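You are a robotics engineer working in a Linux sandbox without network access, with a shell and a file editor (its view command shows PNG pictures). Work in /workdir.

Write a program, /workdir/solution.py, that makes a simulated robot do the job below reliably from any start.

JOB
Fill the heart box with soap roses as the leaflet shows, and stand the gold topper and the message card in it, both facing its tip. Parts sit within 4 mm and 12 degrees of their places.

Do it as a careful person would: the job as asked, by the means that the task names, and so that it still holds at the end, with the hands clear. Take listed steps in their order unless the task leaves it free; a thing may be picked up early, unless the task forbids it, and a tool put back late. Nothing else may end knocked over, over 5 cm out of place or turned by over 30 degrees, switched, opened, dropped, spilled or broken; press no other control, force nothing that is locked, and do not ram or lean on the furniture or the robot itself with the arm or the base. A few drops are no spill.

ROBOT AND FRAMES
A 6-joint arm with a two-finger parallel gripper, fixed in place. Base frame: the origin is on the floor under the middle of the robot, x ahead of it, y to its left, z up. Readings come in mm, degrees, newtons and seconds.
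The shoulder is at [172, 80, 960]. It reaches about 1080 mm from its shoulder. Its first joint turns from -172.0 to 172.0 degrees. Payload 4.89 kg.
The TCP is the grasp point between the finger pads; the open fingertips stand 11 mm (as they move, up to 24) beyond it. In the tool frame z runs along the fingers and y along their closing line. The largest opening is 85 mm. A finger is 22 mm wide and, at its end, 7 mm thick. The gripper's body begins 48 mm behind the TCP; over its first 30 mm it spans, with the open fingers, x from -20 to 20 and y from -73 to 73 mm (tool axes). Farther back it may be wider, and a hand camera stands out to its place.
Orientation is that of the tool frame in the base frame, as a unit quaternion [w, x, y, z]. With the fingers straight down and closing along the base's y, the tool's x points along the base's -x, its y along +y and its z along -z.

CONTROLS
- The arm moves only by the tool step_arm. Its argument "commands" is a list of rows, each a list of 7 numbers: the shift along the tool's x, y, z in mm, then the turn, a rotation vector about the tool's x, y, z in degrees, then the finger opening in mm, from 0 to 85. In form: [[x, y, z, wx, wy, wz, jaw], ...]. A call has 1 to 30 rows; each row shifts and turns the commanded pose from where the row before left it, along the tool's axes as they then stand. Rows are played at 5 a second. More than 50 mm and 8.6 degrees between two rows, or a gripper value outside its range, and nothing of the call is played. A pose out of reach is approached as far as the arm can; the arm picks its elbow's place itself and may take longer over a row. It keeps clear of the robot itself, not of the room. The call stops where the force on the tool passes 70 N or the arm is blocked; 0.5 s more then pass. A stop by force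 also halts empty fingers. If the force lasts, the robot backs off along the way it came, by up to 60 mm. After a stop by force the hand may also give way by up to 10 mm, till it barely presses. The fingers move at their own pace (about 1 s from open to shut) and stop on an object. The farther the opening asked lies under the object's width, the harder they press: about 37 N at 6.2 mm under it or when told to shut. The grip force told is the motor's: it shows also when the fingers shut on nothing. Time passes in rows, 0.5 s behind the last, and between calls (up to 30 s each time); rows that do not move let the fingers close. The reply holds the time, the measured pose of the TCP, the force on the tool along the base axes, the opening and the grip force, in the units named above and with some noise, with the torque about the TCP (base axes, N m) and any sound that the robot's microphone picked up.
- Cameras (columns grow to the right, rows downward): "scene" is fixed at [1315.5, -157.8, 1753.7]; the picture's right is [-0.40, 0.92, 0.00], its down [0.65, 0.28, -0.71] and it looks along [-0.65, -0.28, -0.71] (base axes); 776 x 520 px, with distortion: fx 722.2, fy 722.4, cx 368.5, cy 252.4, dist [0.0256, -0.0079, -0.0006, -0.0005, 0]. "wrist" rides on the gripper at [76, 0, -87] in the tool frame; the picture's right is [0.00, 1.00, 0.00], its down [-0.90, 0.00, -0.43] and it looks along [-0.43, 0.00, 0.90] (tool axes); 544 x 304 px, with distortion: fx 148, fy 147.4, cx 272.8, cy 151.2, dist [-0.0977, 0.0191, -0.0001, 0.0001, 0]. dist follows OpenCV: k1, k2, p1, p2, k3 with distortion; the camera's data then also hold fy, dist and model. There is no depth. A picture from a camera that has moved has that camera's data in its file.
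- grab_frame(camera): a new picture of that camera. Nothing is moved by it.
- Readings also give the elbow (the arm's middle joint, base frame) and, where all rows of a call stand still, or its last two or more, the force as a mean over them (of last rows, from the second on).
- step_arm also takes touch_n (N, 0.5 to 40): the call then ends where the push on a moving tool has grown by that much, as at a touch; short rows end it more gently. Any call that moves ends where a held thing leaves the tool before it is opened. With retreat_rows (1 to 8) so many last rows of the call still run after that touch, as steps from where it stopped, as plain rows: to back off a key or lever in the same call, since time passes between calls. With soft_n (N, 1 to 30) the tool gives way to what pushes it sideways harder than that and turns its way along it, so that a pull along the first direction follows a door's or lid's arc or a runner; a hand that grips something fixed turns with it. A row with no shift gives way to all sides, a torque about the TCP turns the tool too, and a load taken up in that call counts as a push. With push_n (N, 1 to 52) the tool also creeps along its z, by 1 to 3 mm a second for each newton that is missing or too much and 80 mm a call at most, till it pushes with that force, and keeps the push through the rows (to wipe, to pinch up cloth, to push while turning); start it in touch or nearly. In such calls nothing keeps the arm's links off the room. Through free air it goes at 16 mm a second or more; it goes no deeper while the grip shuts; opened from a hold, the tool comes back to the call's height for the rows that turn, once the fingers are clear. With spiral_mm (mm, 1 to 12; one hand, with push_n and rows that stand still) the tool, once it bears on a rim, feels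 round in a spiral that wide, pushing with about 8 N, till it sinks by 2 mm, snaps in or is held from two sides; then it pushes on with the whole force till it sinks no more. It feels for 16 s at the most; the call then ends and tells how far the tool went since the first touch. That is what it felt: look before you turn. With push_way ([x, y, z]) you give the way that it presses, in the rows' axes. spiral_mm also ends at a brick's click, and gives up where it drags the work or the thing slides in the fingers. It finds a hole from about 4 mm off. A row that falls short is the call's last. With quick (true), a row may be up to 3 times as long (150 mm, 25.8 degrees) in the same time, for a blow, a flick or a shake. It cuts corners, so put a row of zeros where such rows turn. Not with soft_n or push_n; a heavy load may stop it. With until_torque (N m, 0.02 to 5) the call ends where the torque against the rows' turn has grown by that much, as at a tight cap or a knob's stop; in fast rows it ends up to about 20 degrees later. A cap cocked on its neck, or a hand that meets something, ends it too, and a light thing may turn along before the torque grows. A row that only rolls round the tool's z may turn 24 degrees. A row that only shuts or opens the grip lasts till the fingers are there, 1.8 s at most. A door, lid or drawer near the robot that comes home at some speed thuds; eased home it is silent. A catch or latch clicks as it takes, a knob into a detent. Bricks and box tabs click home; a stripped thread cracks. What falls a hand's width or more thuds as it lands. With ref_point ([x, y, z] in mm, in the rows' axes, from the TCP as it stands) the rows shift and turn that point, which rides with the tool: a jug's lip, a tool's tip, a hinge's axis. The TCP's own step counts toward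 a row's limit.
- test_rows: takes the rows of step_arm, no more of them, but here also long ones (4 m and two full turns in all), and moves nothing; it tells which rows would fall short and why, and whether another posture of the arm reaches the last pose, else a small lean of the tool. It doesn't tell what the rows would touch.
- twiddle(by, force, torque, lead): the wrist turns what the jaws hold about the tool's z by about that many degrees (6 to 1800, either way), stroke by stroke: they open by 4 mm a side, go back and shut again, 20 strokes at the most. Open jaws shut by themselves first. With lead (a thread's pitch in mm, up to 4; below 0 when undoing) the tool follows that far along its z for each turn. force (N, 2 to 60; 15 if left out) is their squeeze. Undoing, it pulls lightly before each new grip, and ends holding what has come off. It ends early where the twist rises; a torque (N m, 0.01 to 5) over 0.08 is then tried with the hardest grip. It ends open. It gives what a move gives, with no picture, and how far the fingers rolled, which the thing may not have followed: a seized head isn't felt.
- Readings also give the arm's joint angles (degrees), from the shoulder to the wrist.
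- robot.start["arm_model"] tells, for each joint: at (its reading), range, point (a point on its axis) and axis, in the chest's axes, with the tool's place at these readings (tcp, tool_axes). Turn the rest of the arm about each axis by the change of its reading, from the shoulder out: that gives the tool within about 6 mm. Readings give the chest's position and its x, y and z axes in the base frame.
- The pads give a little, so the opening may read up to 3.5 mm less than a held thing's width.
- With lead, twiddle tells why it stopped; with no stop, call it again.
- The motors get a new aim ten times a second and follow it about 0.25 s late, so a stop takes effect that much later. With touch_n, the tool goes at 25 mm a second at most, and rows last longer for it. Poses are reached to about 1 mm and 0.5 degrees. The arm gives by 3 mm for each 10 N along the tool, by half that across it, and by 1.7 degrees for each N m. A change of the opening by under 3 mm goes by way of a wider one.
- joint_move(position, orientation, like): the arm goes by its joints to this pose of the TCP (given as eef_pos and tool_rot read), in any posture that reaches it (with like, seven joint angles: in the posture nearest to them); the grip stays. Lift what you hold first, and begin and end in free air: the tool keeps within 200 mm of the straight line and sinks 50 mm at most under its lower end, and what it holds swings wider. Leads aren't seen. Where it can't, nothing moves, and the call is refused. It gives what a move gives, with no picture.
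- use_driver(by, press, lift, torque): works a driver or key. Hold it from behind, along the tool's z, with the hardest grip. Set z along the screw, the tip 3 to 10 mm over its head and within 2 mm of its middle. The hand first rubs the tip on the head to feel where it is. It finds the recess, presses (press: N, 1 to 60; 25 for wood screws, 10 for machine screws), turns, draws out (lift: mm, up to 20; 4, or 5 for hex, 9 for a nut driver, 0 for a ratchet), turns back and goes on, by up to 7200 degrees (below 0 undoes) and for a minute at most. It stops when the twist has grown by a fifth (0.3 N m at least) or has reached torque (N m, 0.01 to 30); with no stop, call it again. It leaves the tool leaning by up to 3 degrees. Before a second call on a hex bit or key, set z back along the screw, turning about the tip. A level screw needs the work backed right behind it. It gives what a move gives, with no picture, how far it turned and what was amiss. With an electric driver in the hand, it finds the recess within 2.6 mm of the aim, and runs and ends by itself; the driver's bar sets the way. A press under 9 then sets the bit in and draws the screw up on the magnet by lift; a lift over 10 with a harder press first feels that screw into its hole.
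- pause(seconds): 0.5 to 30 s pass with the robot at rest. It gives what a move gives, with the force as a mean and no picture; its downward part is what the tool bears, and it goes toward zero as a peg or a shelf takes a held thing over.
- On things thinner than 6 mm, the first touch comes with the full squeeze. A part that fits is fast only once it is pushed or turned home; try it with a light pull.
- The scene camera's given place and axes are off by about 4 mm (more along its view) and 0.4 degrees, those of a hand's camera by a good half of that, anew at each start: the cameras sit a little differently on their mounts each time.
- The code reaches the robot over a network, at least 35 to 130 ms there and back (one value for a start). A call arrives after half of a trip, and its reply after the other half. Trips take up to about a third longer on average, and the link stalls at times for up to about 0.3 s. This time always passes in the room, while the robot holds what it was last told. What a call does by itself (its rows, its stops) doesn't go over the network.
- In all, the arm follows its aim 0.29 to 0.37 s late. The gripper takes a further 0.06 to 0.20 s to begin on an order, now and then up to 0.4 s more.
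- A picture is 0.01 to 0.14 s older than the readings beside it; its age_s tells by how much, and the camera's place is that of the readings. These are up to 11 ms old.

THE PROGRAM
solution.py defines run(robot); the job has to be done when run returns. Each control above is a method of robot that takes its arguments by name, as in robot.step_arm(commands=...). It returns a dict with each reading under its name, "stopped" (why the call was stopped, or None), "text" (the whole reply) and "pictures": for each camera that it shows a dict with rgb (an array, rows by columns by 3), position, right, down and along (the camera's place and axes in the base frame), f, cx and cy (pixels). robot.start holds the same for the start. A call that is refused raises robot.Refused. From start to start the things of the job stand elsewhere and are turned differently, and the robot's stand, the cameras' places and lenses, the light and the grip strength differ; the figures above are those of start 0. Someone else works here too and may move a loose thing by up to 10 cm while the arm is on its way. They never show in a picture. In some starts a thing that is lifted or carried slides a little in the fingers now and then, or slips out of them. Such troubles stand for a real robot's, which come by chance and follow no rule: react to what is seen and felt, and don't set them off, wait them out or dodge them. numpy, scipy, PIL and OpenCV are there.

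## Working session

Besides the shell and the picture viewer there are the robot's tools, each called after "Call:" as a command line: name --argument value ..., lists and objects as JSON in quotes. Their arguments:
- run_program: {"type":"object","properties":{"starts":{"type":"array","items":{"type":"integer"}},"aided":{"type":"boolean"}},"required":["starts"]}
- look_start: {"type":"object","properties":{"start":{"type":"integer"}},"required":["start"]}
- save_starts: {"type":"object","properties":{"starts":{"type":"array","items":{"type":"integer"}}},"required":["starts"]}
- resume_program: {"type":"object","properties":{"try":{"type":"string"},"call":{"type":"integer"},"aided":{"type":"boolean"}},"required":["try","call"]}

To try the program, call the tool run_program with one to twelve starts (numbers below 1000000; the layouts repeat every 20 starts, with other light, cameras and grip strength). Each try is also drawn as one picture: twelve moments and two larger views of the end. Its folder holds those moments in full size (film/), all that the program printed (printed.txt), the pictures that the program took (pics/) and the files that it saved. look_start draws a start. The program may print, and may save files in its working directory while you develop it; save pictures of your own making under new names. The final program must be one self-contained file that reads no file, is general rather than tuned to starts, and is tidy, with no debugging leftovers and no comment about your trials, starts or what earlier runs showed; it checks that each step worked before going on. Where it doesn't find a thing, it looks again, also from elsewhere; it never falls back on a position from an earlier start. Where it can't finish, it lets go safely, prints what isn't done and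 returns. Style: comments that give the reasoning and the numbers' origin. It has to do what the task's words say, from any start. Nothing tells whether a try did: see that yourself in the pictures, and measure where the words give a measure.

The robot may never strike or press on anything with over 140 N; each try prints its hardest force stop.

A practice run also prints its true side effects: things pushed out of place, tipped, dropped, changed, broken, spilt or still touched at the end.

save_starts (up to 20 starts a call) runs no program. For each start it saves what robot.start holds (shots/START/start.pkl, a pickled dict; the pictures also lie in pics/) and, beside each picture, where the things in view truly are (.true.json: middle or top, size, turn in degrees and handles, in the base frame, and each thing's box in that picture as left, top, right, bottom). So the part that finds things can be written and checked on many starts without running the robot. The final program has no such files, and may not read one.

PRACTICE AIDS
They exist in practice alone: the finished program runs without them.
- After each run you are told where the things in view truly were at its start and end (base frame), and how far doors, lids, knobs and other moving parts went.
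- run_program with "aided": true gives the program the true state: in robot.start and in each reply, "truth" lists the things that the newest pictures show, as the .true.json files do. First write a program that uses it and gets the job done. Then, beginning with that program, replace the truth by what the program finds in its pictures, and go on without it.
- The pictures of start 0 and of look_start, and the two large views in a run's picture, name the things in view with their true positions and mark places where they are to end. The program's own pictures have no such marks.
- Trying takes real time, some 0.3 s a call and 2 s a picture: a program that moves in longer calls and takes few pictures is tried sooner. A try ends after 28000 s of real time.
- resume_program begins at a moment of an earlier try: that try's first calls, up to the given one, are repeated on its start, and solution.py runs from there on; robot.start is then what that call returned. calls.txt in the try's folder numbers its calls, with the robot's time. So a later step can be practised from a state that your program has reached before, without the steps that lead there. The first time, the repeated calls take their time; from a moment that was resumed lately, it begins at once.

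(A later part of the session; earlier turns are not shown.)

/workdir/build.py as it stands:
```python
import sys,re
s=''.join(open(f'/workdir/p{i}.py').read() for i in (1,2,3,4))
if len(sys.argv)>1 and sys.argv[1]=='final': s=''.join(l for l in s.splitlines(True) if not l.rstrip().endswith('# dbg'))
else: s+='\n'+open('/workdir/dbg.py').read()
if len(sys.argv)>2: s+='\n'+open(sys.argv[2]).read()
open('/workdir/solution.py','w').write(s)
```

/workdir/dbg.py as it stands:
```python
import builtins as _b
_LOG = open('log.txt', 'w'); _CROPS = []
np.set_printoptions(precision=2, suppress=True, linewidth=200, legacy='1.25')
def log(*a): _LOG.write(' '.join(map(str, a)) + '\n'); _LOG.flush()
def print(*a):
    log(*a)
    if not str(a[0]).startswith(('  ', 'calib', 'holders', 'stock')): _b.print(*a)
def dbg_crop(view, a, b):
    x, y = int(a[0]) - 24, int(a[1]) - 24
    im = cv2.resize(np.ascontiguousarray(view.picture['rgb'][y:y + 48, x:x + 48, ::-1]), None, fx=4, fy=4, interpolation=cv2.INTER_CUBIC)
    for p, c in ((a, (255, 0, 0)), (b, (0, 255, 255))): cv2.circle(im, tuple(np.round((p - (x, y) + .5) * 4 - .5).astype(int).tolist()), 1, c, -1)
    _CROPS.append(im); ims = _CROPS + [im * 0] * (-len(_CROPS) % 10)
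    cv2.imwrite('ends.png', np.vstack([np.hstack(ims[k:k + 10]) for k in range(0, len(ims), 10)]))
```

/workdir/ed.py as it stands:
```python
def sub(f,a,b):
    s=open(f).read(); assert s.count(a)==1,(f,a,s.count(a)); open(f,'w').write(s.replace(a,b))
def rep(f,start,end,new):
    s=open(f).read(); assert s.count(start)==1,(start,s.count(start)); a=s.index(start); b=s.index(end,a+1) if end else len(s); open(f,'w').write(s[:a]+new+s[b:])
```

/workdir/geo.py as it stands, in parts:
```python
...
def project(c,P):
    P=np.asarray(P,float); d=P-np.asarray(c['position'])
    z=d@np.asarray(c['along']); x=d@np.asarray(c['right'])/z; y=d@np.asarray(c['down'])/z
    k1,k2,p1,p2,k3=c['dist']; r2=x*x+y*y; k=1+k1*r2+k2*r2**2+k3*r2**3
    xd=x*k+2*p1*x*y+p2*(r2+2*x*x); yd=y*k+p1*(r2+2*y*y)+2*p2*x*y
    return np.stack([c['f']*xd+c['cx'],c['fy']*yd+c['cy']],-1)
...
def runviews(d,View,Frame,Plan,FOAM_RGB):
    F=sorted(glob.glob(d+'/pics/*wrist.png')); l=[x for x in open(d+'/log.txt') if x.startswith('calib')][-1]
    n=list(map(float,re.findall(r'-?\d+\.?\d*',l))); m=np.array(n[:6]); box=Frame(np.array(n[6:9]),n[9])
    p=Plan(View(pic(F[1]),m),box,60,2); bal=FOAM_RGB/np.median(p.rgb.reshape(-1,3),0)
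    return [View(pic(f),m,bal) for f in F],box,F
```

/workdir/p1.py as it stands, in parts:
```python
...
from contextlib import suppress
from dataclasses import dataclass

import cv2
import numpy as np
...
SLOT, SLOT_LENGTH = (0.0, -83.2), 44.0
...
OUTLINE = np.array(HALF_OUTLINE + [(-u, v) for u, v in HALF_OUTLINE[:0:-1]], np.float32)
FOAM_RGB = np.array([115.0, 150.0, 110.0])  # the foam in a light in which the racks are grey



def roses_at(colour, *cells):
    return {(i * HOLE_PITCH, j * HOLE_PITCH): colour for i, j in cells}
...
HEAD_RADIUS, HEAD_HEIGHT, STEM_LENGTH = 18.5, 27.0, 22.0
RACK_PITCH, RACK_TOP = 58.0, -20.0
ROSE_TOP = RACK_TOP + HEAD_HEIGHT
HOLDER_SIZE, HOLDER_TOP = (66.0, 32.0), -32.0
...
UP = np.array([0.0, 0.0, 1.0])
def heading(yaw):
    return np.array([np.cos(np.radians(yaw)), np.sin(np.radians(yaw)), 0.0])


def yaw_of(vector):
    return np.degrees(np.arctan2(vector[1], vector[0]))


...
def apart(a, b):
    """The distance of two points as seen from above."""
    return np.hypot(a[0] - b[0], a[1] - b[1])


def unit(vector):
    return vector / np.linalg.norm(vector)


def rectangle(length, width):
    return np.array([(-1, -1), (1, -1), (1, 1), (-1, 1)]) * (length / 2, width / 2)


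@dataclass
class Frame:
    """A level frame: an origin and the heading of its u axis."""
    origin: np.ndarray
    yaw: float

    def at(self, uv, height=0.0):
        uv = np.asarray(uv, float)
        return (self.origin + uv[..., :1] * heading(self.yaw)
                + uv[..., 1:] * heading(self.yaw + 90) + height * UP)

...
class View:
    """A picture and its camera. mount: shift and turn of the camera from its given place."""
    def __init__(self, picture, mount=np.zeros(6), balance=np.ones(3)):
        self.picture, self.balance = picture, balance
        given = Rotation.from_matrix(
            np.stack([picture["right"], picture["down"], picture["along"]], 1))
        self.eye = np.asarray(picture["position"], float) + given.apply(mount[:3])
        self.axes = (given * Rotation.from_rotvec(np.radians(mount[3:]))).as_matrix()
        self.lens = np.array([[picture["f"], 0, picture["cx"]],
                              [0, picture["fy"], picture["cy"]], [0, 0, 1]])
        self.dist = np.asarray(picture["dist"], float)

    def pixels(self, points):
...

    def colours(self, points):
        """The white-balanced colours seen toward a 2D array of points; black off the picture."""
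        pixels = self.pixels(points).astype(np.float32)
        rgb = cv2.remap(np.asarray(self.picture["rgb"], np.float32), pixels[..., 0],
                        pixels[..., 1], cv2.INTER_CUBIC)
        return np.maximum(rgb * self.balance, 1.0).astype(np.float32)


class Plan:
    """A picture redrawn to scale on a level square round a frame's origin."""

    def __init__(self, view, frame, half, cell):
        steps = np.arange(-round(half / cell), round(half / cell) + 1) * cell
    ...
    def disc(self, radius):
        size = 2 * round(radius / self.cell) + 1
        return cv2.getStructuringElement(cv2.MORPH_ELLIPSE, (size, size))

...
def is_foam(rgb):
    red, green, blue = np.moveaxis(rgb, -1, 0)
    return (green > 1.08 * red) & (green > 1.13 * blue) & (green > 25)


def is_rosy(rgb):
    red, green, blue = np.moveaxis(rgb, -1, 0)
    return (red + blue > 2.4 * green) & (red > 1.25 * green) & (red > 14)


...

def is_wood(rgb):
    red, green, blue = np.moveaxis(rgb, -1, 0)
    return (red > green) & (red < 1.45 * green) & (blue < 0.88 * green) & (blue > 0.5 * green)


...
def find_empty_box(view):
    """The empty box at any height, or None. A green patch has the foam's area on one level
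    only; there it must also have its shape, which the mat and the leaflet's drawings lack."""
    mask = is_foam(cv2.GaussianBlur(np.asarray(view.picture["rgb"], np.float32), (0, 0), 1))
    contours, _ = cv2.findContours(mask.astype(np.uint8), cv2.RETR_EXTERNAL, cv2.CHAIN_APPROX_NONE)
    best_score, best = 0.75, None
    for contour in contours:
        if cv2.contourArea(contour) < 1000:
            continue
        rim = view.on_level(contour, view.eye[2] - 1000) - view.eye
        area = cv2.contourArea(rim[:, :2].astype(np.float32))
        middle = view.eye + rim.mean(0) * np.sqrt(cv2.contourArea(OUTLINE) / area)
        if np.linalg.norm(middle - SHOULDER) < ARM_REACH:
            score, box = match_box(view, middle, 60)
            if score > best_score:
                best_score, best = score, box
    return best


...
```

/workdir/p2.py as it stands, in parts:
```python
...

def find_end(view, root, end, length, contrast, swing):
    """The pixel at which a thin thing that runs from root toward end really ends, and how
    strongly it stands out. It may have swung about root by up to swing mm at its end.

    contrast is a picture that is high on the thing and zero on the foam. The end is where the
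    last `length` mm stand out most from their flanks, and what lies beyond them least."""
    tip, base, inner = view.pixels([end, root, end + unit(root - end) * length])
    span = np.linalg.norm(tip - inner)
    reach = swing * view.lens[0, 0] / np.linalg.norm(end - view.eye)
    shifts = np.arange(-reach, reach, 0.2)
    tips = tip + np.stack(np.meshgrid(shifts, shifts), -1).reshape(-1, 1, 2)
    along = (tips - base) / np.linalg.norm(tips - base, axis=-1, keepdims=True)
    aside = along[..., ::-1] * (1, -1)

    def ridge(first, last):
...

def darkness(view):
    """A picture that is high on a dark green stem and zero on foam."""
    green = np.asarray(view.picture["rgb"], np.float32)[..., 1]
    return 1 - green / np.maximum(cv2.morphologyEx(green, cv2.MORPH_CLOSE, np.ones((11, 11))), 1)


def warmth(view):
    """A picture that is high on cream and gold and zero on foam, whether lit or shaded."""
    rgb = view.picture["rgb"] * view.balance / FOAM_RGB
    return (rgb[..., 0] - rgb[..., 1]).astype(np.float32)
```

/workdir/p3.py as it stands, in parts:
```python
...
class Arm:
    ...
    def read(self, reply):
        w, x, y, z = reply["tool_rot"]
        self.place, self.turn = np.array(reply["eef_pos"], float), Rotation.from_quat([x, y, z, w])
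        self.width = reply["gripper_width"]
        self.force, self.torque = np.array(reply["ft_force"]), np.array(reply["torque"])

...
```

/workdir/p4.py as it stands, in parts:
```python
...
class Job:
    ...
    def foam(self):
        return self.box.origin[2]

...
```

```bash
cd /workdir && python3 build.py && cat > c1.py <<'E'
from geo import *
import glob, pickle
exec(''.join(open(f'p{i}.py').read() for i in (1,2,3)).replace('# dbg','# dbg'))
def log(*a): pass
out=[]
for d in sorted(glob.glob('runs/01[4-7]_start*')):
    try: V,box,F=runviews(d,View,Frame,Plan,FOAM_RGB)
    except Exception as e: print(d,e); continue
    for v,f in zip(V,F):
        c=v.picture; 
        ax=np.array(c['along']); 
        if abs(c['position'][2]-1036)<6 and abs(ax[2]+0.9)<0.02:
            # tool axes
            r=np.array(c['right']); dn=np.array(c['down']); x=-0.90*dn-0.43*ax; 
            tcp=np.array(c['position'])-76*x+np.array([0,0,-87])
            if apart(tcp,box.at(SLOT))<25: out.append((f,v.picture,v,tcp,x))
print([o[0] for o in out])
ims=[]
for f,c,v,tcp,x in out:
    p=v.pixels(tcp+21*x-120*UP); X,Y=int(p[0])-25,int(p[1])-25
    im=cv2.resize(c['rgb'][Y:Y+90,X:X+50,::-1].copy(),None,fx=4,fy=4,interpolation=cv2.INTER_CUBIC)
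    cv2.putText(im,f[5:8]+f[14:16],(2,12),0,.45,(0,255,255))
    ims.append(im)
ims+=[ims[0]*0]*(-len(ims)%7)
cv2.imwrite('v/cards.png',np.vstack([np.hstack(ims[k:k+7]) for k in range(0,len(ims),7)]))
pickle.dump([(f,c,v.balance,v.eye,v.axes,tcp,x) for f,c,v,tcp,x in out],open('C.pkl','wb'))
E
python3 c1.py
```

```text
runs/016_start5 list index out of range
['runs/014_start0/pics/475_wrist.png', 'runs/014_start0/pics/492_wrist.png', 'runs/014_start1/pics/459_wrist.png', 'runs/014_start4/pics/473_wrist.png', 'runs/014_start4/pics/492_wrist.png', 'runs/014_start4/pics/511_wrist.png', 'runs/015_start3/pics/466_wrist.png', 'runs/015_start4/pics/481_wrist.png', 'runs/015_start4/pics/494_wrist.png', 'runs/015_start5/pics/458_wrist.png', 'runs/015_start5/pics/477_wrist.png', 'runs/015_start5/pics/504_wrist.png', 'runs/015_start5/pics/535_wrist.png', 'runs/015_start5/pics/572_wrist.png', 'runs/015_start5/pics/604_wrist.png', 'runs/015_start5/pics/633_wrist.png', 'runs/015_start6/pics/426_wrist.png', 'runs/017_start47/pics/463_wrist.png', 'runs/017_start47/pics/482_wrist.png', 'runs/017_start47/pics/593_wrist.png', 'runs/017_start48/pics/654_wrist.png', 'runs/017_start49/pics/421_wrist.png', 'runs/017_start50/pics/440_wrist.png', 'runs/017_start51/pics/640_wrist.png', 'runs/017_start52/pics/436_wrist.png']
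```

View /workdir/v/cards.png

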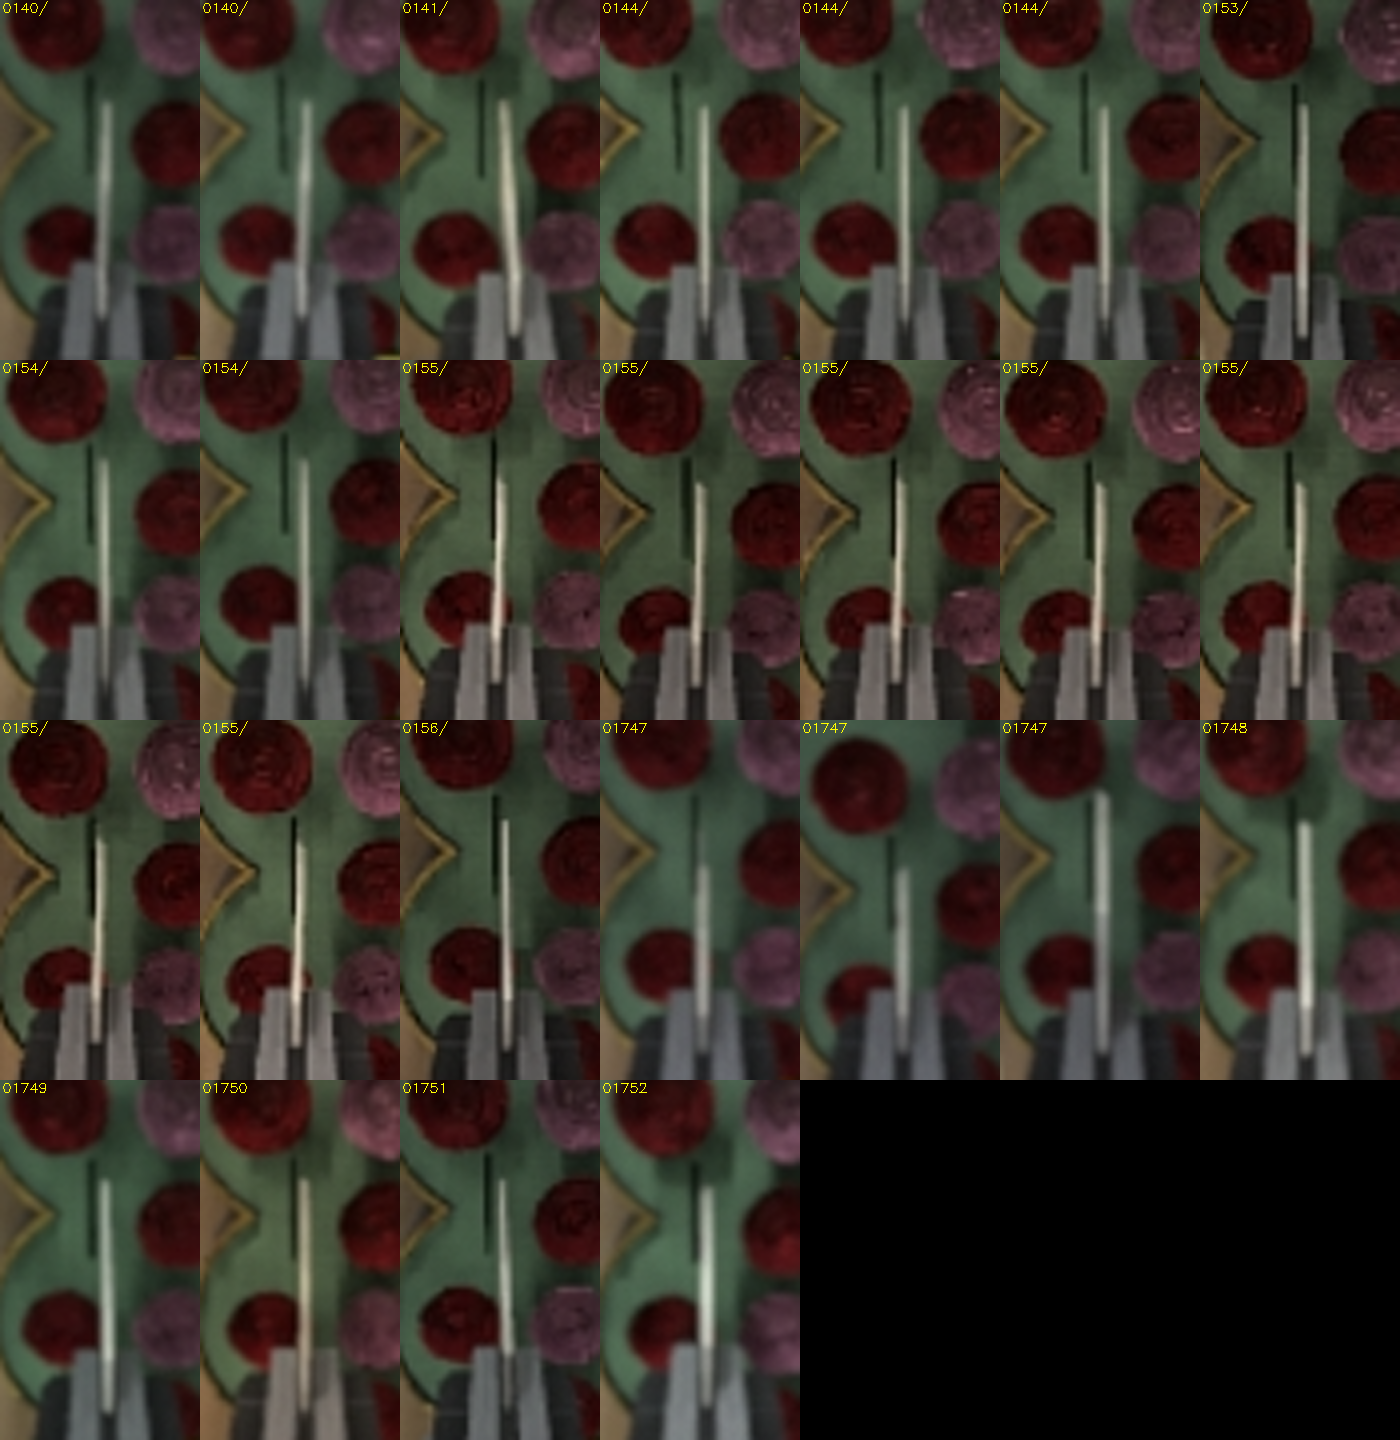

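```bash
cd /workdir && cat > c2.py <<'E'
from geo import *
import glob, pickle
exec(''.join(open(f'p{i}.py').read() for i in (1,2,3)))
np.set_printoptions(precision=2,suppress=True,linewidth=220)
for f,c,bal,eye,axes,tcp,x in pickle.load(open('C.pkl','rb')):
    if f[5:8]=='014' or ('start5/' in f and '458' not in f): continue
    v=View(c,balance=bal); v.eye,v.axes=eye,axes
    w=warmth(v); p=v.pixels(tcp+21*x-120*UP); q=v.pixels(tcp+21*x)
    X,Y=int(round(p[0])),int(round(p[1]))
    rows=w[Y-4:Y+18,X-6:X+7]
    prof=(rows[:,3:10].max(1)-np.maximum(rows[:,0],rows[:,-1]))
    g=np.asarray(c['rgb'],float).mean(-1)
    X2,Y2=int(round(q[0])),int(round(q[1]))
    top=g[Y2-5:Y2+6,X2-1:X2+2].max(1)
    print(f[5:17],round(p[1]-Y,1),(prof*100).round().astype(int),round(q[1]-Y2,1),top.round().astype(int))
E
python3 c2.py
```

```text
015_start3/p -0.4 [ 1  1  1  2 14 21 25 25 24 24 24 25 30 30 30 31 31 32 31 30 32 32] -0.2 [158 159 161 164 167 164 150 143 142 141 136]
015_start4/p -0.5 [-1  1  6 13 17 18 20 22 22 23 24 23 24 24 25 26 26 28 29 30 31 30] 0.1 [144 141 138 132 122 118 116 114 112 110 108]
015_start4/p 0.2 [ 1 -2  2  6 11 16 19 19 20 21 21 18 17 16 17 19 20 23 25 27 28 29] -0.1 [155 156 157 155 152 149 143 138 140 136 135]
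015_start5/p -0.1 [-1  1  2  3  7  9 12 18 24 27 29 29 31 36 37 39 39 38 37 38 39 39] -0.4 [199 200 196 191 193 175 152 138 141 141 139]
015_start6/p 0.1 [ 1  1  0  4 22 31 33 35 34 35 34 35 34 34 34 33 35 34 35 37 37 38] -0.3 [180 181 181 179 144 136 137 136 136 132 128]
017_start47/ -0.3 [ 1  2  0  1  3  6  8  9  8  8  7  7  7 12 15 22 26 27 29 31 32 33] -0.4 [150 150 152 152 151 150 150 146 135 116 106]
017_start47/ 0.3 [  9   6   0  -6 -13 -17 -17 -12  -9  -3  -1   2   2   1   2   6  14  20  24  25  25  26] 0.3 [145 144 143 142 141 140 138 140 138 128 115]
017_start47/ 0.1 [30 30 31 31 30 32 34 34 33 34 35 35 35 37 37 37 38 39 37 39 38 39] 0.2 [115 116 119 122 123 124 124 124 124 123 122]
017_start48/ 0.2 [ 0  1  0  3 13 25 30 32 31 31 31 31 30 30 30 28 31 32 31 31 33 33] 0.2 [195 200 202 204 208 205 189 165 153 152 150]
017_start49/ 0.1 [ 0 -2 -2  4 16 23 25 27 29 29 28 28 26 26 24 25 26 28 30 31 30 30] -0.3 [169 173 178 179 172 153 143 142 143 140 138]
017_start50/ -0.4 [ 1  1  8 17 21 23 23 25 27 26 26 25 27 27 27 26 27 27 27 26 26 30] -0.1 [144 144 145 144 139 135 135 135 136 134 130]
017_start51/ 0.3 [ 0  1  1  6 18 24 26 26 27 30 30 31 31 29 28 27 28 28 29 29 30 30] 0.1 [154 152 152 146 122  97  87  88  88  87  86]
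017_start52/ -0.2 [ 0  2  2  4 14 21 29 32 33 35 37 36 37 37 40 41 41 43 43 45 45 45] -0.1 [188 182 166 146 139 138 139 136 135 130 127]
```

```bash
cd /workdir && python3 -c "
import json,glob
t=json.load(open(sorted(glob.glob('shots/0/pics/*scene*.true.json'))[0]))
t=t if isinstance(t,list) else t.get('things',t)
for x in (t if isinstance(t,list) else t.items()):
    s=json.dumps(x)
    if 'rose' not in s[:40] or 'white' in s: print(s[:330])
" | head -20; grep -h "card at" runs/017_start4[89]/log.txt runs/017_start5[012]/log.txt | head -30
```

```text
{"name": "white soap rose", "centre": [700.0, -522.0, 776.0], "size": [37.0, 37.0, 49.0], "yaw": 180.0, "tilt": 0, "foot_top_z": [752.0, 801.0], "box": [298, 347, 322, 368]}
  card at [-12.06 -84.16] -4.8
  card at [-14.25 -83.05] -5.2
  card at [-15.25 -83.55] -5.1
  card at [-17.06 -83.64] -5.6
  card at [-18.95 -83.33] -5.7
  card at [-20.25 -83.03] -9.8
  card at [-11.66 -83.24] -4.5
  card at [-13.06 -83.24] -5.0
  card at [-14.66 -82.92] -5.1
  card at [-16.76 -83.41] -5.4
  card at [-18.26 -83.04] -5.5
  card at [-19.76 -83.19] -9.6
  card at [-13.39 -83.08] -5.1
  card at [-14.69 -82.88] -5.0
  card at [-16.19 -82.98] -5.4
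  card at [-17.79 -83.08] -5.7
  card at [-19.33 -82.87] -9.6
  card at [-12.49 -84.07] -4.8
  card at [-13.79 -83.55] -5.0
  card at [-15.29 -84.13] -5.2
  card at [-16.69 -84.11] -5.5
  card at [-18.69 -83.91] -5.8
  card at [-20.23 -83.46] -9.7
  card at [-12.85 -83.73] -5.7
  card at [-14.5 -83.1] -6.1
  card at [-15.74 -82.55] -6.3
  card at [-17.78 -82.71] -10.8
```

```bash
cd /workdir && ls runs/017_start51/pics/*scene.png runs/017_start48/pics/*scene.png | tr '\n' ' '; python3 - <<'E'
import cv2,glob,numpy as np
a=cv2.imread(sorted(glob.glob('runs/017_start51/pics/*scene.png'))[-1]); 
cv2.imwrite('v/s.png',cv2.resize(a[90:400,40:420],None,fx=2.5,fy=2.5,interpolation=cv2.INTER_CUBIC))
E
```

```text
runs/017_start48/pics/000_scene.png runs/017_start48/pics/207_scene.png runs/017_start48/pics/344_scene.png runs/017_start48/pics/366_scene.png runs/017_start48/pics/388_scene.png runs/017_start48/pics/410_scene.png runs/017_start51/pics/000_scene.png runs/017_start51/pics/370_scene.png runs/017_start51/pics/425_scene.png runs/017_start51/pics/489_scene.png runs/017_start51/pics/555_scene.png runs/017_start51/pics/573_scene.png 
```

View /workdir/v/s.png

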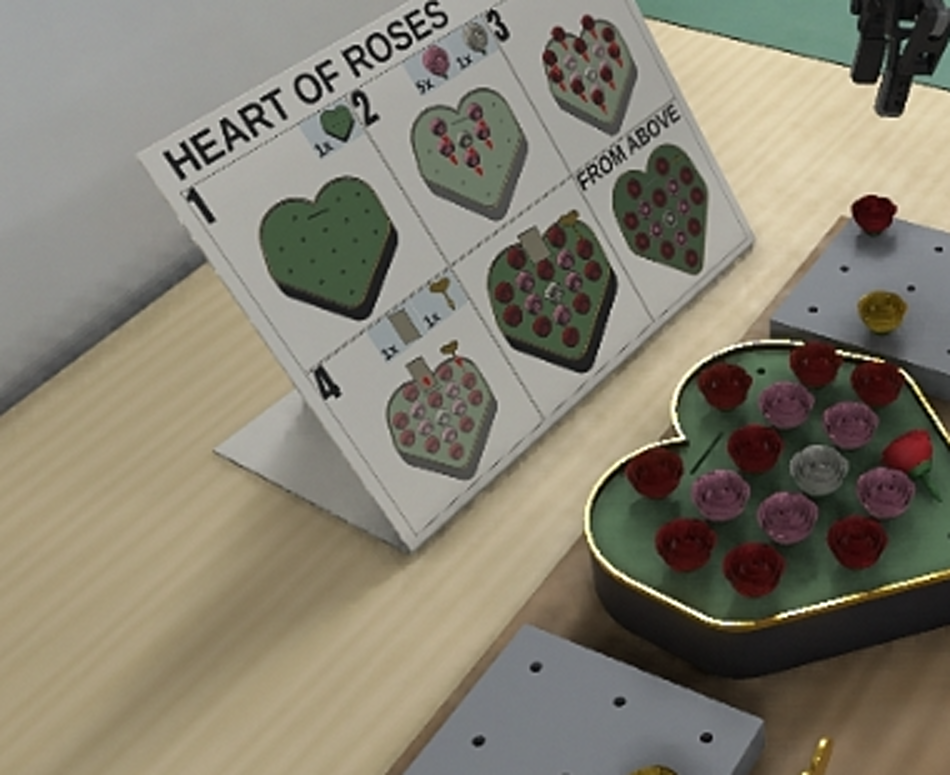

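```bash
cd /workdir && for i in 1 2 3 4; do cp p$i.py p${i}_v17.py; done && cat > e1.py <<'E'
from ed import *
# ---- p1
sub('p1.py','''racks are grey



def roses_at''','''racks are grey


def roses_at''')
sub('p1.py','''RACK_PITCH, RACK_TOP = 58.0, -20.0
''','''BOARD_TOP, RIM_TOP = -42.0, 6.0
RACK_PITCH, RACK_SIZE, RACK_TOP = 58.0, 160.0, -20.0
''')
sub('p1.py','''def rectangle(length, width):
    return np.array([(-1, -1), (1, -1), (1, 1), (-1, 1)]) * (length / 2, width / 2)
''','''def rectangle(length, width):
    return np.array([(-1, -1), (1, -1), (1, 1), (-1, 1)]) * (length / 2, width / 2)


def along_edges(polygon, gap):
    """Points round a polygon, at most `gap` apart."""
    return np.vstack([np.linspace(a, b, int(apart(a, b) / gap) + 1, endpoint=False)
                      for a, b in zip(polygon, np.roll(polygon, -1, 0))])
''')
sub('p1.py','''    def colours(self, points):
        """The white-balanced colours seen toward a 2D array of points; black off the picture."""
        pixels = self.pixels(points).astype(np.float32)
        rgb = cv2.remap(np.asarray(self.picture["rgb"], np.float32), pixels[..., 0],
                        pixels[..., 1], cv2.INTER_CUBIC)
        return np.maximum(rgb * self.balance, 1.0).astype(np.float32)
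''','''    def colours(self, points):
        """The white-balanced colours seen toward a 2D array of points; black off the picture."""
        pixels = self.pixels(points).astype(np.float32)
        rgb = cv2.remap(self.rgb, pixels[..., 0], pixels[..., 1], cv2.INTER_CUBIC)
        return np.maximum(rgb, 1.0)

    def black_out(self, top):
        """Paints over the head of an upright rose, with 2 mm to spare."""
        head = [top + radius * heading(yaw) - under * UP for yaw in range(0, 360, 30)
                for under, radius in ((0, HEAD_RADIUS + 2), (12, HEAD_RADIUS + 2), (24, 12))]
        cv2.fillConvexPoly(self.rgb, cv2.convexHull(self.pixels(head).round().astype(np.int32)), 0)
''')
sub('p1.py','''        self.picture, self.balance = picture, balance
''','''        self.picture = picture
        self.rgb = np.ascontiguousarray(picture["rgb"] * balance, np.float32)
''')
sub('p1.py','''is_foam(cv2.GaussianBlur(np.asarray(view.picture["rgb"], np.float32), (0, 0), 1))''','''is_foam(cv2.GaussianBlur(view.rgb, (0, 0), 1))''')
# ---- p2
rep('p2.py','def find_end(','    tip, base, inner','''def find_end(view, root, end, length, contrast, swing):
    """The pixel at which a thin thing that runs from root toward end really ends, and how
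    strongly it stands out. It may have swung about root by up to swing mm at its end.

    contrast is a picture that is high on the thing and zero on the foam. The end is where the
    last `length` mm stand out most from their flanks, and what lies beyond them least."""
''')
rep('p2.py','def darkness(',None,'''def greenness(view):
    """A picture that is high on a stem, zero on foam, lit or shaded, and negative on grey."""
    red, green, blue = np.moveaxis(view.rgb / FOAM_RGB, -1, 0)
    return (2 * green - red - blue) / (green + 0.3)  # the 0.3 keeps down the grain in the dark


def warmth(view):
    """A picture that is high on cream and gold and zero on foam, lit or shaded."""
    red, green, _ = np.moveaxis(view.rgb / FOAM_RGB, -1, 0)
    return red - green
''')
E
python3 e1.py; grep -n "picture\[\"rgb\"\]\|\.balance" p*.py | grep -v _v17 | grep -v _old
```

```text
p1.py:113:        self.rgb = np.ascontiguousarray(picture["rgb"] * balance, np.float32)
p4.py:25:        self.mount, self.balance = np.zeros(6), np.ones(3)
p4.py:39:        return View(picture, self.mount, self.balance) if camera == "wrist" else View(picture)
p4.py:106:        self.balance = FOAM_RGB / np.median(foam.reshape(-1, 3), 0)
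probe.py:4:    job.filled=set(HOLES)-{TOPPER_HOLE}; job.balance=np.array(BAL)
```

```bash
cd /workdir && cat > e2.py <<'E'
from ed import *
rep('p2.py','def find_end(',None,'''def greenness(rgb):
    """High on a stem, zero on foam whether lit or shaded, and about -0.4 on grey and wood."""
    red, green, blue = np.moveaxis(rgb / FOAM_RGB, -1, 0)
    return (2 * green - red - blue) / (green + 0.3)  # the 0.3 keeps down the grain in the dark


def warmth(rgb):
    """High on cream and gold, and zero on foam whether lit or shaded."""
    red, green, _ = np.moveaxis(rgb / FOAM_RGB, -1, 0)
    return red - green


@dataclass
class Line:
    """How the thin lower end of a held part shows against the foam."""
    contrast: Callable
    length: float  # how much of it the camera sees
    swing: float   # how far its end may have swung
    full: float    # a contrast beyond this counts no more


STEM = Line(lambda rgb: greenness(rgb).clip(0), 10, 16, np.inf)
SPIKE = Line(warmth, 10, 24, np.inf)
# Seen edge on, the card is under a pixel wide, and its far end can fade from 0.3 to 0.08.
EDGE = Line(warmth, 50, 24, 0.09)


def find_end(view, root, end, line):
    """The pixel at which a line that runs from root toward end really ends, or None. There its
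    last stretch stands out most from its flanks, and what lies beyond it least."""
    contrast = line.contrast(view.rgb)
    tip, base, inner = view.pixels([end, root, end + unit(root - end) * line.length])
    reach = line.swing * view.lens[0, 0] / np.linalg.norm(end - view.eye)
    shifts = np.arange(-reach, reach, 0.2)
    tips = tip + np.stack(np.meshgrid(shifts, shifts), -1).reshape(-1, 1, 2)
    along = (tips - base) / np.linalg.norm(tips - base, axis=-1, keepdims=True)
    aside = along[..., ::-1] * (1, -1)

    def sample(pixels):
        return ndimage.map_coordinates(contrast, pixels.T[::-1], order=1).T

    def ridge(first, last):
        stretch = tips + along * np.linspace(first, last, 10)[:, None]
        flanks = np.maximum(sample(stretch - 4 * aside), sample(stretch + 4 * aside))
        return np.minimum(sample(stretch) - flanks, line.full)

    # Only an unbroken line can be the part, which rules out holes. The parts give 0.15 and
    # more, bare foam 0.03. Of the ends of such lines, the true one has the sharpest step.
    body = ridge(-np.linalg.norm(tip - inner), -2).min(1)
    log('  body', round(float(body.max()), 3))  # dbg
    if body.max() < 0.07:
        return None
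    step = ridge(-2.5, 0).mean(1) - ridge(0, 2.5).mean(1).clip(0)
    best = np.argmax(np.where(body >= 0.4 * body.max(), step, -np.inf))
    # Sideways, the middle of the last few pixels is more exact than the best step.
    sides = np.linspace(-3, 3, 25)
    last = tips[best] + along[best] * np.linspace(-5, -1, 9)[:, None]
    profile = sample(last[:, None] + aside[best] * sides[:, None]).mean(0)
    weights = (profile - (profile.max() + max(profile[0], profile[-1])) / 2).clip(1e-9)
    return tips[best, 0] + aside[best, 0] * np.average(sides, weights=weights)


def find_head(views, colour, around, reach, cell):
    """The middle of a head of this colour, however it lies and on whatever, or None. It is the
    point from the board up on which the patches of that colour in all views meet."""
    best_fit, best = 0.5, None
    for height in np.arange(BOARD_TOP + 10, HEAD_HEIGHT + 20, 2 * cell):
        plans = [Plan(view, Frame(around + height * UP, 0.0), reach, cell) for view in views]
        head, ring = plans[0].disc(16), plans[0].disc(26)
        shares = np.mean([is_petal(plan.rgb, colour) for plan in plans], 0, np.float32)
        inner, outer = (cv2.filter2D(shares, -1, k.astype(np.float32)) for k in (head, ring))
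        fit = ndimage.gaussian_filter((1.5 * inner - 0.5 * outer) / head.sum(), 2.5 / cell)
        if fit.max() > best_fit:
            best_fit, best = fit.max(), plans[0].points[np.unravel_index(fit.argmax(), fit.shape)]
    print('  head', colour, round(float(best_fit), 2), best)  # dbg
    return best


def find_stem(views, head, ground):
    """The direction of the stem of a rose that lies about. ground: the greenness of what it
    lies on. Where none shows, the stem is taken to be hidden under the head."""
    axes = np.array([np.sin(tilt) * heading(yaw) - np.cos(tilt) * UP
                     for yaw in range(0, 360, 6) for tilt in np.radians(range(35, 120, 8))])
    stems = head + axes[:, None] * np.linspace(20, 34, 8)[:, None]
    aside = 6 * np.cross(axes, UP)[:, None] / np.linalg.norm(axes[:, :2], axis=1)[:, None, None]
    fit = 0
    for view in views:
        stem, left, right = (np.maximum(greenness(view.colours(stems + side * aside)), ground)
                             for side in (0, -1, 1))
        fit = fit + (stem - np.maximum(left, right)).mean(1) / len(views)
    print('  stem', round(float(fit.max()), 3), round(yaw_of(axes[fit.argmax()])), round(np.degrees(np.arccos(-axes[fit.argmax()][2]))))  # dbg
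    return axes[fit.argmax()] if fit.max() > 0.05 else -UP
''')
sub('p1.py','from dataclasses import dataclass\n','from dataclasses import dataclass\nfrom typing import Callable\n')
sub('p1.py','''def is_wood(rgb):''','''def is_petal(rgb, colour):
    red, green, blue = np.moveaxis(rgb, -1, 0)
    if colour == "white":  # on its side it is brighter than the racks
        return (blue > 0.8 * red) & (abs(red + blue - 2 * green) < 0.16 * green) & (green > 130)
    return is_rosy(rgb) & ((red > 2.7 * green) == (colour == "red"))


def is_wood(rgb):''')
E
python3 e2.py; cat > c3.py <<'E'
from geo import *
import glob, pickle
exec(''.join(open(f'p{i}.py').read() for i in (1,2,3)))
B=[]
def log(*a): B.append(a[1])
np.set_printoptions(precision=2,suppress=True,linewidth=220)
for f,c,bal,eye,axes,tcp,x in pickle.load(open('C.pkl','rb')):
    v=View(c,balance=bal); v.eye,v.axes=eye,axes
    end=tcp+21*x-120*UP; r=[]
    for L in (EDGE,Line(warmth,50,24,np.inf)):
        p=find_end(v,end+109*UP,end,L); r.append(None if p is None else p-v.pixels(end))
    print(f[5:17],r,B[-2:])
E
python3 c3.py
```

```text
014_start0/p [array([ 0.26, 12.5 ]), array([ 0.41, -0.52])] [0.09, 0.259]
014_start0/p [array([ 0.14, 15.33]), array([ 0.36, -0.12])] [0.09, 0.26]
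014_start1/p [array([-0.43, -1.08]), array([-0.48, -0.53])] [0.09, 0.367]
014_start4/p [array([ 0.39, 16.02]), array([ 0.39, 16.02])] [0.09, 0.267]
014_start4/p [array([ 0.43, 16.03]), array([ 0.43, 16.03])] [0.09, 0.26]
014_start4/p [array([ 0.43, 14.21]), array([0.15, 1.29])] [0.09, 0.265]
015_start3/p [array([0.18, 0.08]), array([0.2 , 0.47])] [0.09, 0.299]
015_start4/p [array([ 0.11, -2.29]), array([ 0.27, -1.1 ])] [0.09, 0.273]
015_start4/p [array([ 0.36, -1.31]), array([ 0.37, -0.71])] [0.09, 0.263]
015_start5/p [array([-1.16,  0.74]), array([-0.89,  4.35])] [0.09, 0.367]
015_start5/p [array([-0.9 ,  3.73]), array([-0.88,  4.53])] [0.09, 0.315]
015_start5/p [array([-0.91,  1.14]), array([-0.79,  3.94])] [0.09, 0.364]
015_start5/p [array([-0.63,  3.93]), array([-0.59,  4.73])] [0.09, 0.339]
015_start5/p [array([-0.92,  4.12]), array([-0.87,  4.72])] [0.09, 0.344]
015_start5/p [array([-1.04,  3.52]), array([-0.93,  3.94])] [0.09, 0.316]
015_start5/p [array([-0.75,  3.32]), array([-0.63,  4.13])] [0.09, 0.363]
015_start6/p [array([ 0.16, -0.54]), array([ 0.14, -0.35])] [0.09, 0.315]
017_start47/ [array([-0.04, 10.31]), array([-0.17, 10.39])] [0.09, 0.302]
017_start47/ [array([ 0.05, 10.58]), array([-0.11, 11.6 ])] [0.09, 0.298]
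017_start47/ [array([-0.19, -7.01]), array([-0.15, -6.41])] [0.09, 0.377]
017_start48/ [array([-0.4 , -0.72]), array([-0.2 , -0.08])] [0.09, 0.316]
017_start49/ [array([-0.07, -1.58]), array([-0.06, -0.58])] [0.09, 0.311]
017_start50/ [array([ 0.16, -1.83]), array([ 0.19, -1.03])] [0.09, 0.263]
017_start51/ [array([-0.6, -0.8]), array([-0.54, -0.75])] [0.09, 0.317]
017_start52/ [array([ 1.08, 16.27]), array([0.67, 0.45])] [0.09, 0.445]
```

```bash
cd /workdir && cp p2.py p2_step.py && cat > e3.py <<'E'
from ed import *
rep('p2.py','    full: float','def find_head(','''    faint: float   # the contrast to which it may fade toward its end, as a share


# A blurred line ends where its contrast has halved. The card, seen edge on, is under a pixel
# wide and can fade to a quarter.
STEM = Line(lambda rgb: greenness(rgb).clip(0), 10, 16, 0.5)
SPIKE = Line(warmth, 10, 24, 0.5)
EDGE = Line(warmth, 30, 24, 0.17)


def find_end(view, root, end, line):
    """The pixel at which a line that runs from root toward end really ends, or None. It is the
    farthest one up to which the line stands out from its flanks without a break."""
    contrast = line.contrast(view.rgb)
    tip, base, inner = view.pixels([end, root, end + unit(root - end) * line.length])
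    reach = line.swing * view.lens[0, 0] / np.linalg.norm(end - view.eye)
    shifts = np.arange(-reach, reach, 0.2)
    tips = tip + np.stack(np.meshgrid(shifts, shifts), -1).reshape(-1, 1, 2)
    lengths = np.linalg.norm(tips - base, axis=-1, keepdims=True)
    along = (tips - base) / lengths
    aside = along[..., ::-1] * (1, -1)

    def sample(pixels):
        return ndimage.map_coordinates(contrast, pixels.T[::-1], order=1).T

    stretch = tips - along * np.linspace(0, np.linalg.norm(tip - inner), 12)[:, None]
    flanks = np.maximum(sample(stretch - 4 * aside), sample(stretch + 4 * aside))
    weakest = (sample(stretch) - flanks).min(1)
    log('  body', round(float(weakest.max()), 3))  # dbg
    if weakest.max() < 0.07:  # the parts give 0.15 and more, bare foam 0.03
        return None
    best = np.argmax(lengths.ravel() * (weakest >= line.faint * weakest.max()))
    # Sideways, the middle of the last few pixels is more exact.
    sides = np.linspace(-3, 3, 25)
    last = tips[best] + along[best] * np.linspace(-5, -1, 9)[:, None]
    profile = sample(last[:, None] + aside[best] * sides[:, None]).mean(0)
    weights = (profile - (profile.max() + max(profile[0], profile[-1])) / 2).clip(1e-9)
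    return tips[best, 0] + aside[best, 0] * np.average(sides, weights=weights)


''')
E
python3 e3.py; sed -i 's/Line(warmth,50,24,np.inf)/Line(warmth,15,24,0.17)/' c3.py; python3 c3.py; python3 - <<'E'
import pickle
A=pickle.load(open('/workdir/A.pkl','rb')); print(len(A), [type(x) for x in A[0]]); print([x for x in A[0] if not isinstance(x,dict)])
E
grep -ln "A.pkl" *.py
```

```text
014_start0/p [array([ 0.51, -1.36]), array([-12.22, -12.62])] [0.283, 0.317]
014_start0/p [array([ 0.46, -0.97]), array([-15.37, -12.31])] [0.291, 0.291]
014_start1/p [array([-0.54, -1.15]), array([ 15.14, -11.64])] [0.324, 0.324]
014_start4/p [array([0.19, 0.49]), array([ 13.41, -10.82])] [0.264, 0.264]
014_start4/p [array([0.22, 0.49]), array([ 13.85, -11.84])] [0.244, 0.244]
014_start4/p [array([0.13, 0.29]), array([-15.11, -14.3 ])] [0.261, 0.277]
015_start3/p [array([ 0.09, -0.13]), array([ 0.09, -0.13])] [0.297, 0.298]
015_start4/p [array([ 0.27, -1.91]), array([ -3.41, -16.29])] [0.288, 0.296]
015_start4/p [array([ 0.31, -1.5 ]), array([ 0.31, -1.5 ])] [0.277, 0.288]
015_start5/p [array([-1.14,  0.15]), array([-1.13,  0.35])] [0.368, 0.376]
015_start5/p [array([ -3.16, -16.49]), array([ -3.16, -16.49])] [0.303, 0.303]
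015_start5/p [array([ -1.3 , -16.48]), array([ -0.81, -16.51])] [0.32, 0.32]
015_start5/p [array([ -2.5, -15.5]), array([ -1.83, -16.5 ])] [0.318, 0.324]
015_start5/p [array([-0.82,  4.32]), array([ -2.4 , -16.48])] [0.326, 0.326]
015_start5/p [array([ -2.25, -16.49]), array([ -2.25, -16.49])] [0.289, 0.289]
015_start5/p [array([ -0.31, -16.49]), array([ -0.08, -16.51])] [0.341, 0.341]
015_start6/p [array([ 0.18, -0.74]), array([ 0.18, -0.74])] [0.339, 0.349]
017_start47/ [array([-0.66,  1.41]), array([-0.66,  1.41])] [0.303, 0.31]
017_start47/ [array([ -1.98, -15.23]), array([ -1.98, -15.23])] [0.268, 0.267]
017_start47/ [array([-0.2 , -7.21]), array([ -4.06, -16.49])] [0.379, 0.383]
017_start48/ [array([-0.31, -1.08]), array([-16.17, -14.04])] [0.321, 0.323]
017_start49/ [array([-0.14, -1.2 ]), array([-14.  , -16.04])] [0.306, 0.325]
017_start50/ [array([ 0.09, -2.02]), array([-16.97, -16.06])] [0.264, 0.265]
017_start51/ [array([-0.51, -1.54]), array([ 16.82, -10.36])] [0.292, 0.304]
017_start52/ [array([ 0.77, -0.37]), array([-12.03, -13.57])] [0.438, 0.443]
224 [<class 'str'>, <class 'dict'>, <class 'numpy.ndarray'>]
['runs/014_start0/pics/042_wrist.png', array([1.15617304, 1.12631388, 1.06024525])]
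t.py
```

```bash
cd /workdir && cat > c2.py <<'E'
from geo import *
import glob, pickle
exec(''.join(open(f'p{i}.py').read() for i in (1,2,3)))
np.set_printoptions(precision=2,suppress=True,linewidth=220)
for f,c,bal,eye,axes,tcp,x in pickle.load(open('C.pkl','rb')):
    if not any(k in f for k in ('start47','5/pics/458','5/pics/477','5/pics/535','0/pics/475','4/pics/473','start52')): continue
    v=View(c,balance=bal); v.eye,v.axes=eye,axes
    p=v.pixels(tcp+21*x-120*UP)
    X,Y=int(round(p[0])),int(round(p[1]))
    n=v.rgb/FOAM_RGB
    for name,w in (('warm',warmth(v.rgb)),('blue',n[...,2]),('minrb',np.minimum(n[...,0],n[...,2]))):
        if name=='blue': continue
        rows=w[Y-12:Y+22,X-6:X+7]
        prof=np.max([rows[:,k]-np.maximum(rows[:,k-4],rows[:,k+4]) for k in range(4,9)],0)
        print(f[5:17],name[:4],' '.join('%2d'%k for k in (prof*100).round().clip(-9,99)))
E
python3 c2.py
```

```text
014_start0/p warm -6 -5 -2  0  2  4  3  2  1  2  4  9 16 19 21 22 22 21 22 22 24 26 26 27 26 27 30 32 32 33 32 29 29 28
014_start0/p minr -3 -3 -2 -2  2  3  3  6  4  6  9 23 41 51 53 55 56 55 57 58 67 69 68 69 70 70 71 74 75 76 78 70 65 61
014_start4/p warm -2 -2  0  0  1  1  1  0  0 -1  0  1  2  8 14 14 12  9  8  8  8  9 11 10 13 15 18 22 25 28 29 30 29 30
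014_start4/p minr -5 -4 -5 -2  3  3  3  0 -2  1  4  5  5 16 44 54 56 57 60 60 63 69 70 73 72 72 71 70 73 77 80 82 80 76
015_start5/p warm -4 -8 -9 -9 -5 -1  0  0  1  0  1  3  6  9 12 17 23 26 29 29 32 36 37 37 38 38 37 37 38 38 39 41 39 36
015_start5/p minr -9 -7 -6 -1 -2 -2  1  0 -2  0 -1  2  8  9 14 38 69 85 89 86 95 99 99 99 99 99 99 99 99 99 99 99 99 99
015_start5/p warm  8  9  7  3 -8 -9 -9 -9 -3  0  0  2  1  1  1  1  7 21 24 24 25 27 30 29 30 30 30 30 30 31 32 33 33 32
015_start5/p minr  0 -1 -5 -6 -5 -2 -5  2  1 -3  1  6  7  3 -3 -8 17 78 88 86 84 89 99 99 99 99 99 99 98 99 99 99 99 99
015_start5/p warm  9  5  3  2  0 -6 -9 -9 -9 -5  0  0  1  1  1  1  7 20 26 27 26 29 31 31 33 34 33 31 31 32 34 36 35 34
015_start5/p minr  6  2 -5 -7 -9 -8 -9 -6  0  5  0  1  6  3  5 -2 19 79 92 91 89 91 99 99 98 95 94 96 90 94 99 99 99 99
017_start47/ warm -9 -9 -7 -3 -1  0  0 -1  1  1  2  2  2  5  9  8  9  8  8  7  7 12 18 24 28 30 30 32 31 32 33 32 30 31
017_start47/ minr -9 -5 -2 -2 -1  0  2  2  0 -1 -1  3  3  3  6 10 12 12 12 10 11 15 31 46 54 58 59 58 60 59 64 68 66 66
017_start47/ warm  8  8  9  9  9  9 12 11  8  3 -4 -9 -9 -9 -9 -6 -1  0  1  1  2  1  2  6 14 21 25 27 27 27 29 32 32 32
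017_start47/ minr -9 -9 -9 -9 -9 -9 -9 -9 -9 -7 -6 -4 -4 -1  2 -2  0  0  3  4  4  3  4 12 32 48 55 60 63 67 72 74 76 78
017_start47/ warm -4 -9 -9 -9 -7 10 23 32 31 32 32 31 30 32 33 35 35 34 35 35 36 38 38 39 40 40 38 39 38 38 38 40 39 40
017_start47/ minr -6 -5 -5 -3 19 50 69 82 86 85 80 79 77 77 77 78 79 81 83 89 92 93 94 96 97 99 99 98 98 97 97 99 99 99
017_start52/ warm -9 -9 -9 -9 -8 -5 -1  2  2  2  3  5 15 23 30 33 35 36 37 38 39 39 40 41 42 42 43 44 44 45 45 45 46 47
017_start52/ minr -9 -5 -2 -2 -2  1  0  1  2  2  0  0 17 42 60 71 79 81 81 86 88 90 94 95 95 94 95 99 99 99 99 99 99 99
```

```bash
cd /workdir && cp p2_step.py p2.py && cat > e4.py <<'E'
from ed import *
rep('p2.py','    full: float','def find_end(','''

STEM = Line(lambda rgb: greenness(rgb).clip(0), 10, 16)
SPIKE = Line(warmth, 10, 24)
EDGE = Line(paleness, 40, 28)


''')
sub('p2.py','''        return np.minimum(sample(stretch) - flanks, line.full)''','''        return sample(stretch) - flanks''')
sub('p2.py','''    """High on cream and gold, and zero on foam whether lit or shaded."""
    red, green, _ = np.moveaxis(rgb / FOAM_RGB, -1, 0)
    return red - green
''','''    """High on gold, and zero on foam whether lit or shaded."""
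    red, green, _ = np.moveaxis(rgb / FOAM_RGB, -1, 0)
    return red - green


def paleness(rgb):
    """Higher on the card than on foam and on any rose."""
    return (rgb / FOAM_RGB)[..., ::2].min(-1)
''')
E
python3 e4.py; sed -i 's/for L in (EDGE,Line(warmth,15,24,0.17))/for L in (EDGE,)/' c3.py; python3 c3.py | cut -c1-60 | paste - - ; cat t.py | head -30
```

```text
014_start0/p [array([ 0.38, -0.58])] [0.693]	014_start0/p [array([ 0.33, -0.38])] [0.693, 0.746]
014_start1/p [array([-0.54, -0.3 ])] [0.746, 0.895]	014_start4/p [array([0.22, 1.37])] [0.895, 0.729]
014_start4/p [array([0.24, 1.37])] [0.729, 0.71]	014_start4/p [array([0.22, 1.37])] [0.71, 0.716]
015_start3/p [array([0.31, 0.33])] [0.716, 0.854]	015_start4/p [array([ 0.33, -1.01])] [0.854, 0.782]
015_start4/p [array([ 0.39, -0.43])] [0.782, 0.698]	015_start5/p [array([-1.01,  3.41])] [0.698, 1.27]
015_start5/p [array([-0.99,  4.58])] [1.27, 1.109]	015_start5/p [array([-0.79,  4.  ])] [1.109, 1.135]
015_start5/p [array([-0.66,  4.78])] [1.135, 1.098]	015_start5/p [array([-0.93,  4.58])] [1.098, 1.184]
015_start5/p [array([-0.96,  3.6 ])] [1.184, 1.028]	015_start5/p [array([-0.63,  4.19])] [1.028, 1.163]
015_start6/p [array([ 0.23, -0.31])] [1.163, 1.024]	017_start47/ [array([ 0.  , 10.46])] [1.024, 0.651]
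017_start47/ [array([-0.06, 11.86])] [0.651, 0.683]	017_start47/ [array([-0.24, -7.54])] [0.683, 0.959]
017_start48/ [array([-0.17,  0.15])] [0.959, 0.868]	017_start49/ [array([-0.01, -0.32])] [0.868, 0.801]
017_start50/ [array([ 0.23, -1.16])] [0.801, 0.8]	017_start51/ [array([-0.52, -0.67])] [0.8, 0.866]
017_start52/ [array([0.82, 1.1 ])] [0.866, 1.171]	
import numpy as np,glob,cv2,pickle
import solution as S
A=pickle.load(open('A.pkl','rb'))
def green(view,k):
    r,g,b=np.moveaxis(view.picture['rgb']*view.balance/S.FOAM_RGB,-1,0)
    return ((2*g-r-b)/(g+k)).clip(0).astype(np.float32)
out=[]
for f,p,bal in A:
    import re
    l=[x for x in open(f.split('/pics')[0]+'/log.txt') if x.startswith('calib')][-1]; m=np.array(list(map(float,re.findall(r'-?\d+\.?\d*',l)))[:6])
    v=S.View(p,m,bal)
    ax=np.stack([p['right'],p['down'],p['along']],1); T=ax@np.array([[0,1,0],[-.903,0,-.43],[-.43,0,.903]])
    tcp=np.array(p['position'])-T@S.CAMERA
    piv=tcp+T@[0,0,11.3]; tip=piv-38*S.UP
    a,sa=S.find_end(v,piv,tip,10,S.darkness(v),11); b,sb=S.find_end(v,piv,tip,10,green(v,.3),16)
    out.append((*(a-v.pixels(tip)),sa,*(b-v.pixels(tip)),sb))
    if np.hypot(*(a-b))>1.1 or sb<.25: print(f[5:],np.round(out[-1],2))
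o=np.array(out); d=o[:,3:5]-o[:,:2]; ok=np.hypot(*d.T)<1.5
print(np.median(d,0),d[ok].std(0),np.percentile(o[:,5],[2,5,50,95]))
c=np.hypot(*o[:,:2].T)<1.6; print(o[c].mean(0),o[c].std(0))
```

```bash
cd /workdir && for d in runs/01[457]_start*; do echo -n "${d:5}: "; grep "foot moved" $d/log.txt | python3 -c "
import sys,re
for i,l in enumerate(sys.stdin):
    v=list(map(float,re.findall(r'-?\d+\.\d*',l)))
    if (v[0]**2+v[1]**2)**.5>2.2: print(i,'(%.0f,%.0f)'%(v[0],v[1]),end=' ')
print('n',i+1)"; done
```

```text
014_start0: 3 (-1,-5) n 20
014_start1: 6 (-1,-8) 7 (2,2) 13 (-1,9) 14 (-3,1) 15 (4,-2) n 19
014_start4: 2 (-0,-3) 15 (-0,-5) 16 (-3,1) n 18
015_start3: n 18
015_start4: 5 (-1,-4) 7 (2,2) 13 (-1,-2) 15 (2,2) n 19
015_start5: 16 (-7,-1) n 23
015_start6: 15 (2,-2) n 18
017_start47: 16 (-16,-1) 18 (10,-1) n 20
017_start48: 11 (-0,7) n 17
017_start49: 5 (-1,7) n 18
017_start50: 2 (2,2) n 18
017_start51: 4 (2,1) 5 (0,-3) n 17
017_start52: 2 (3,1) 7 (3,1) n 18
```

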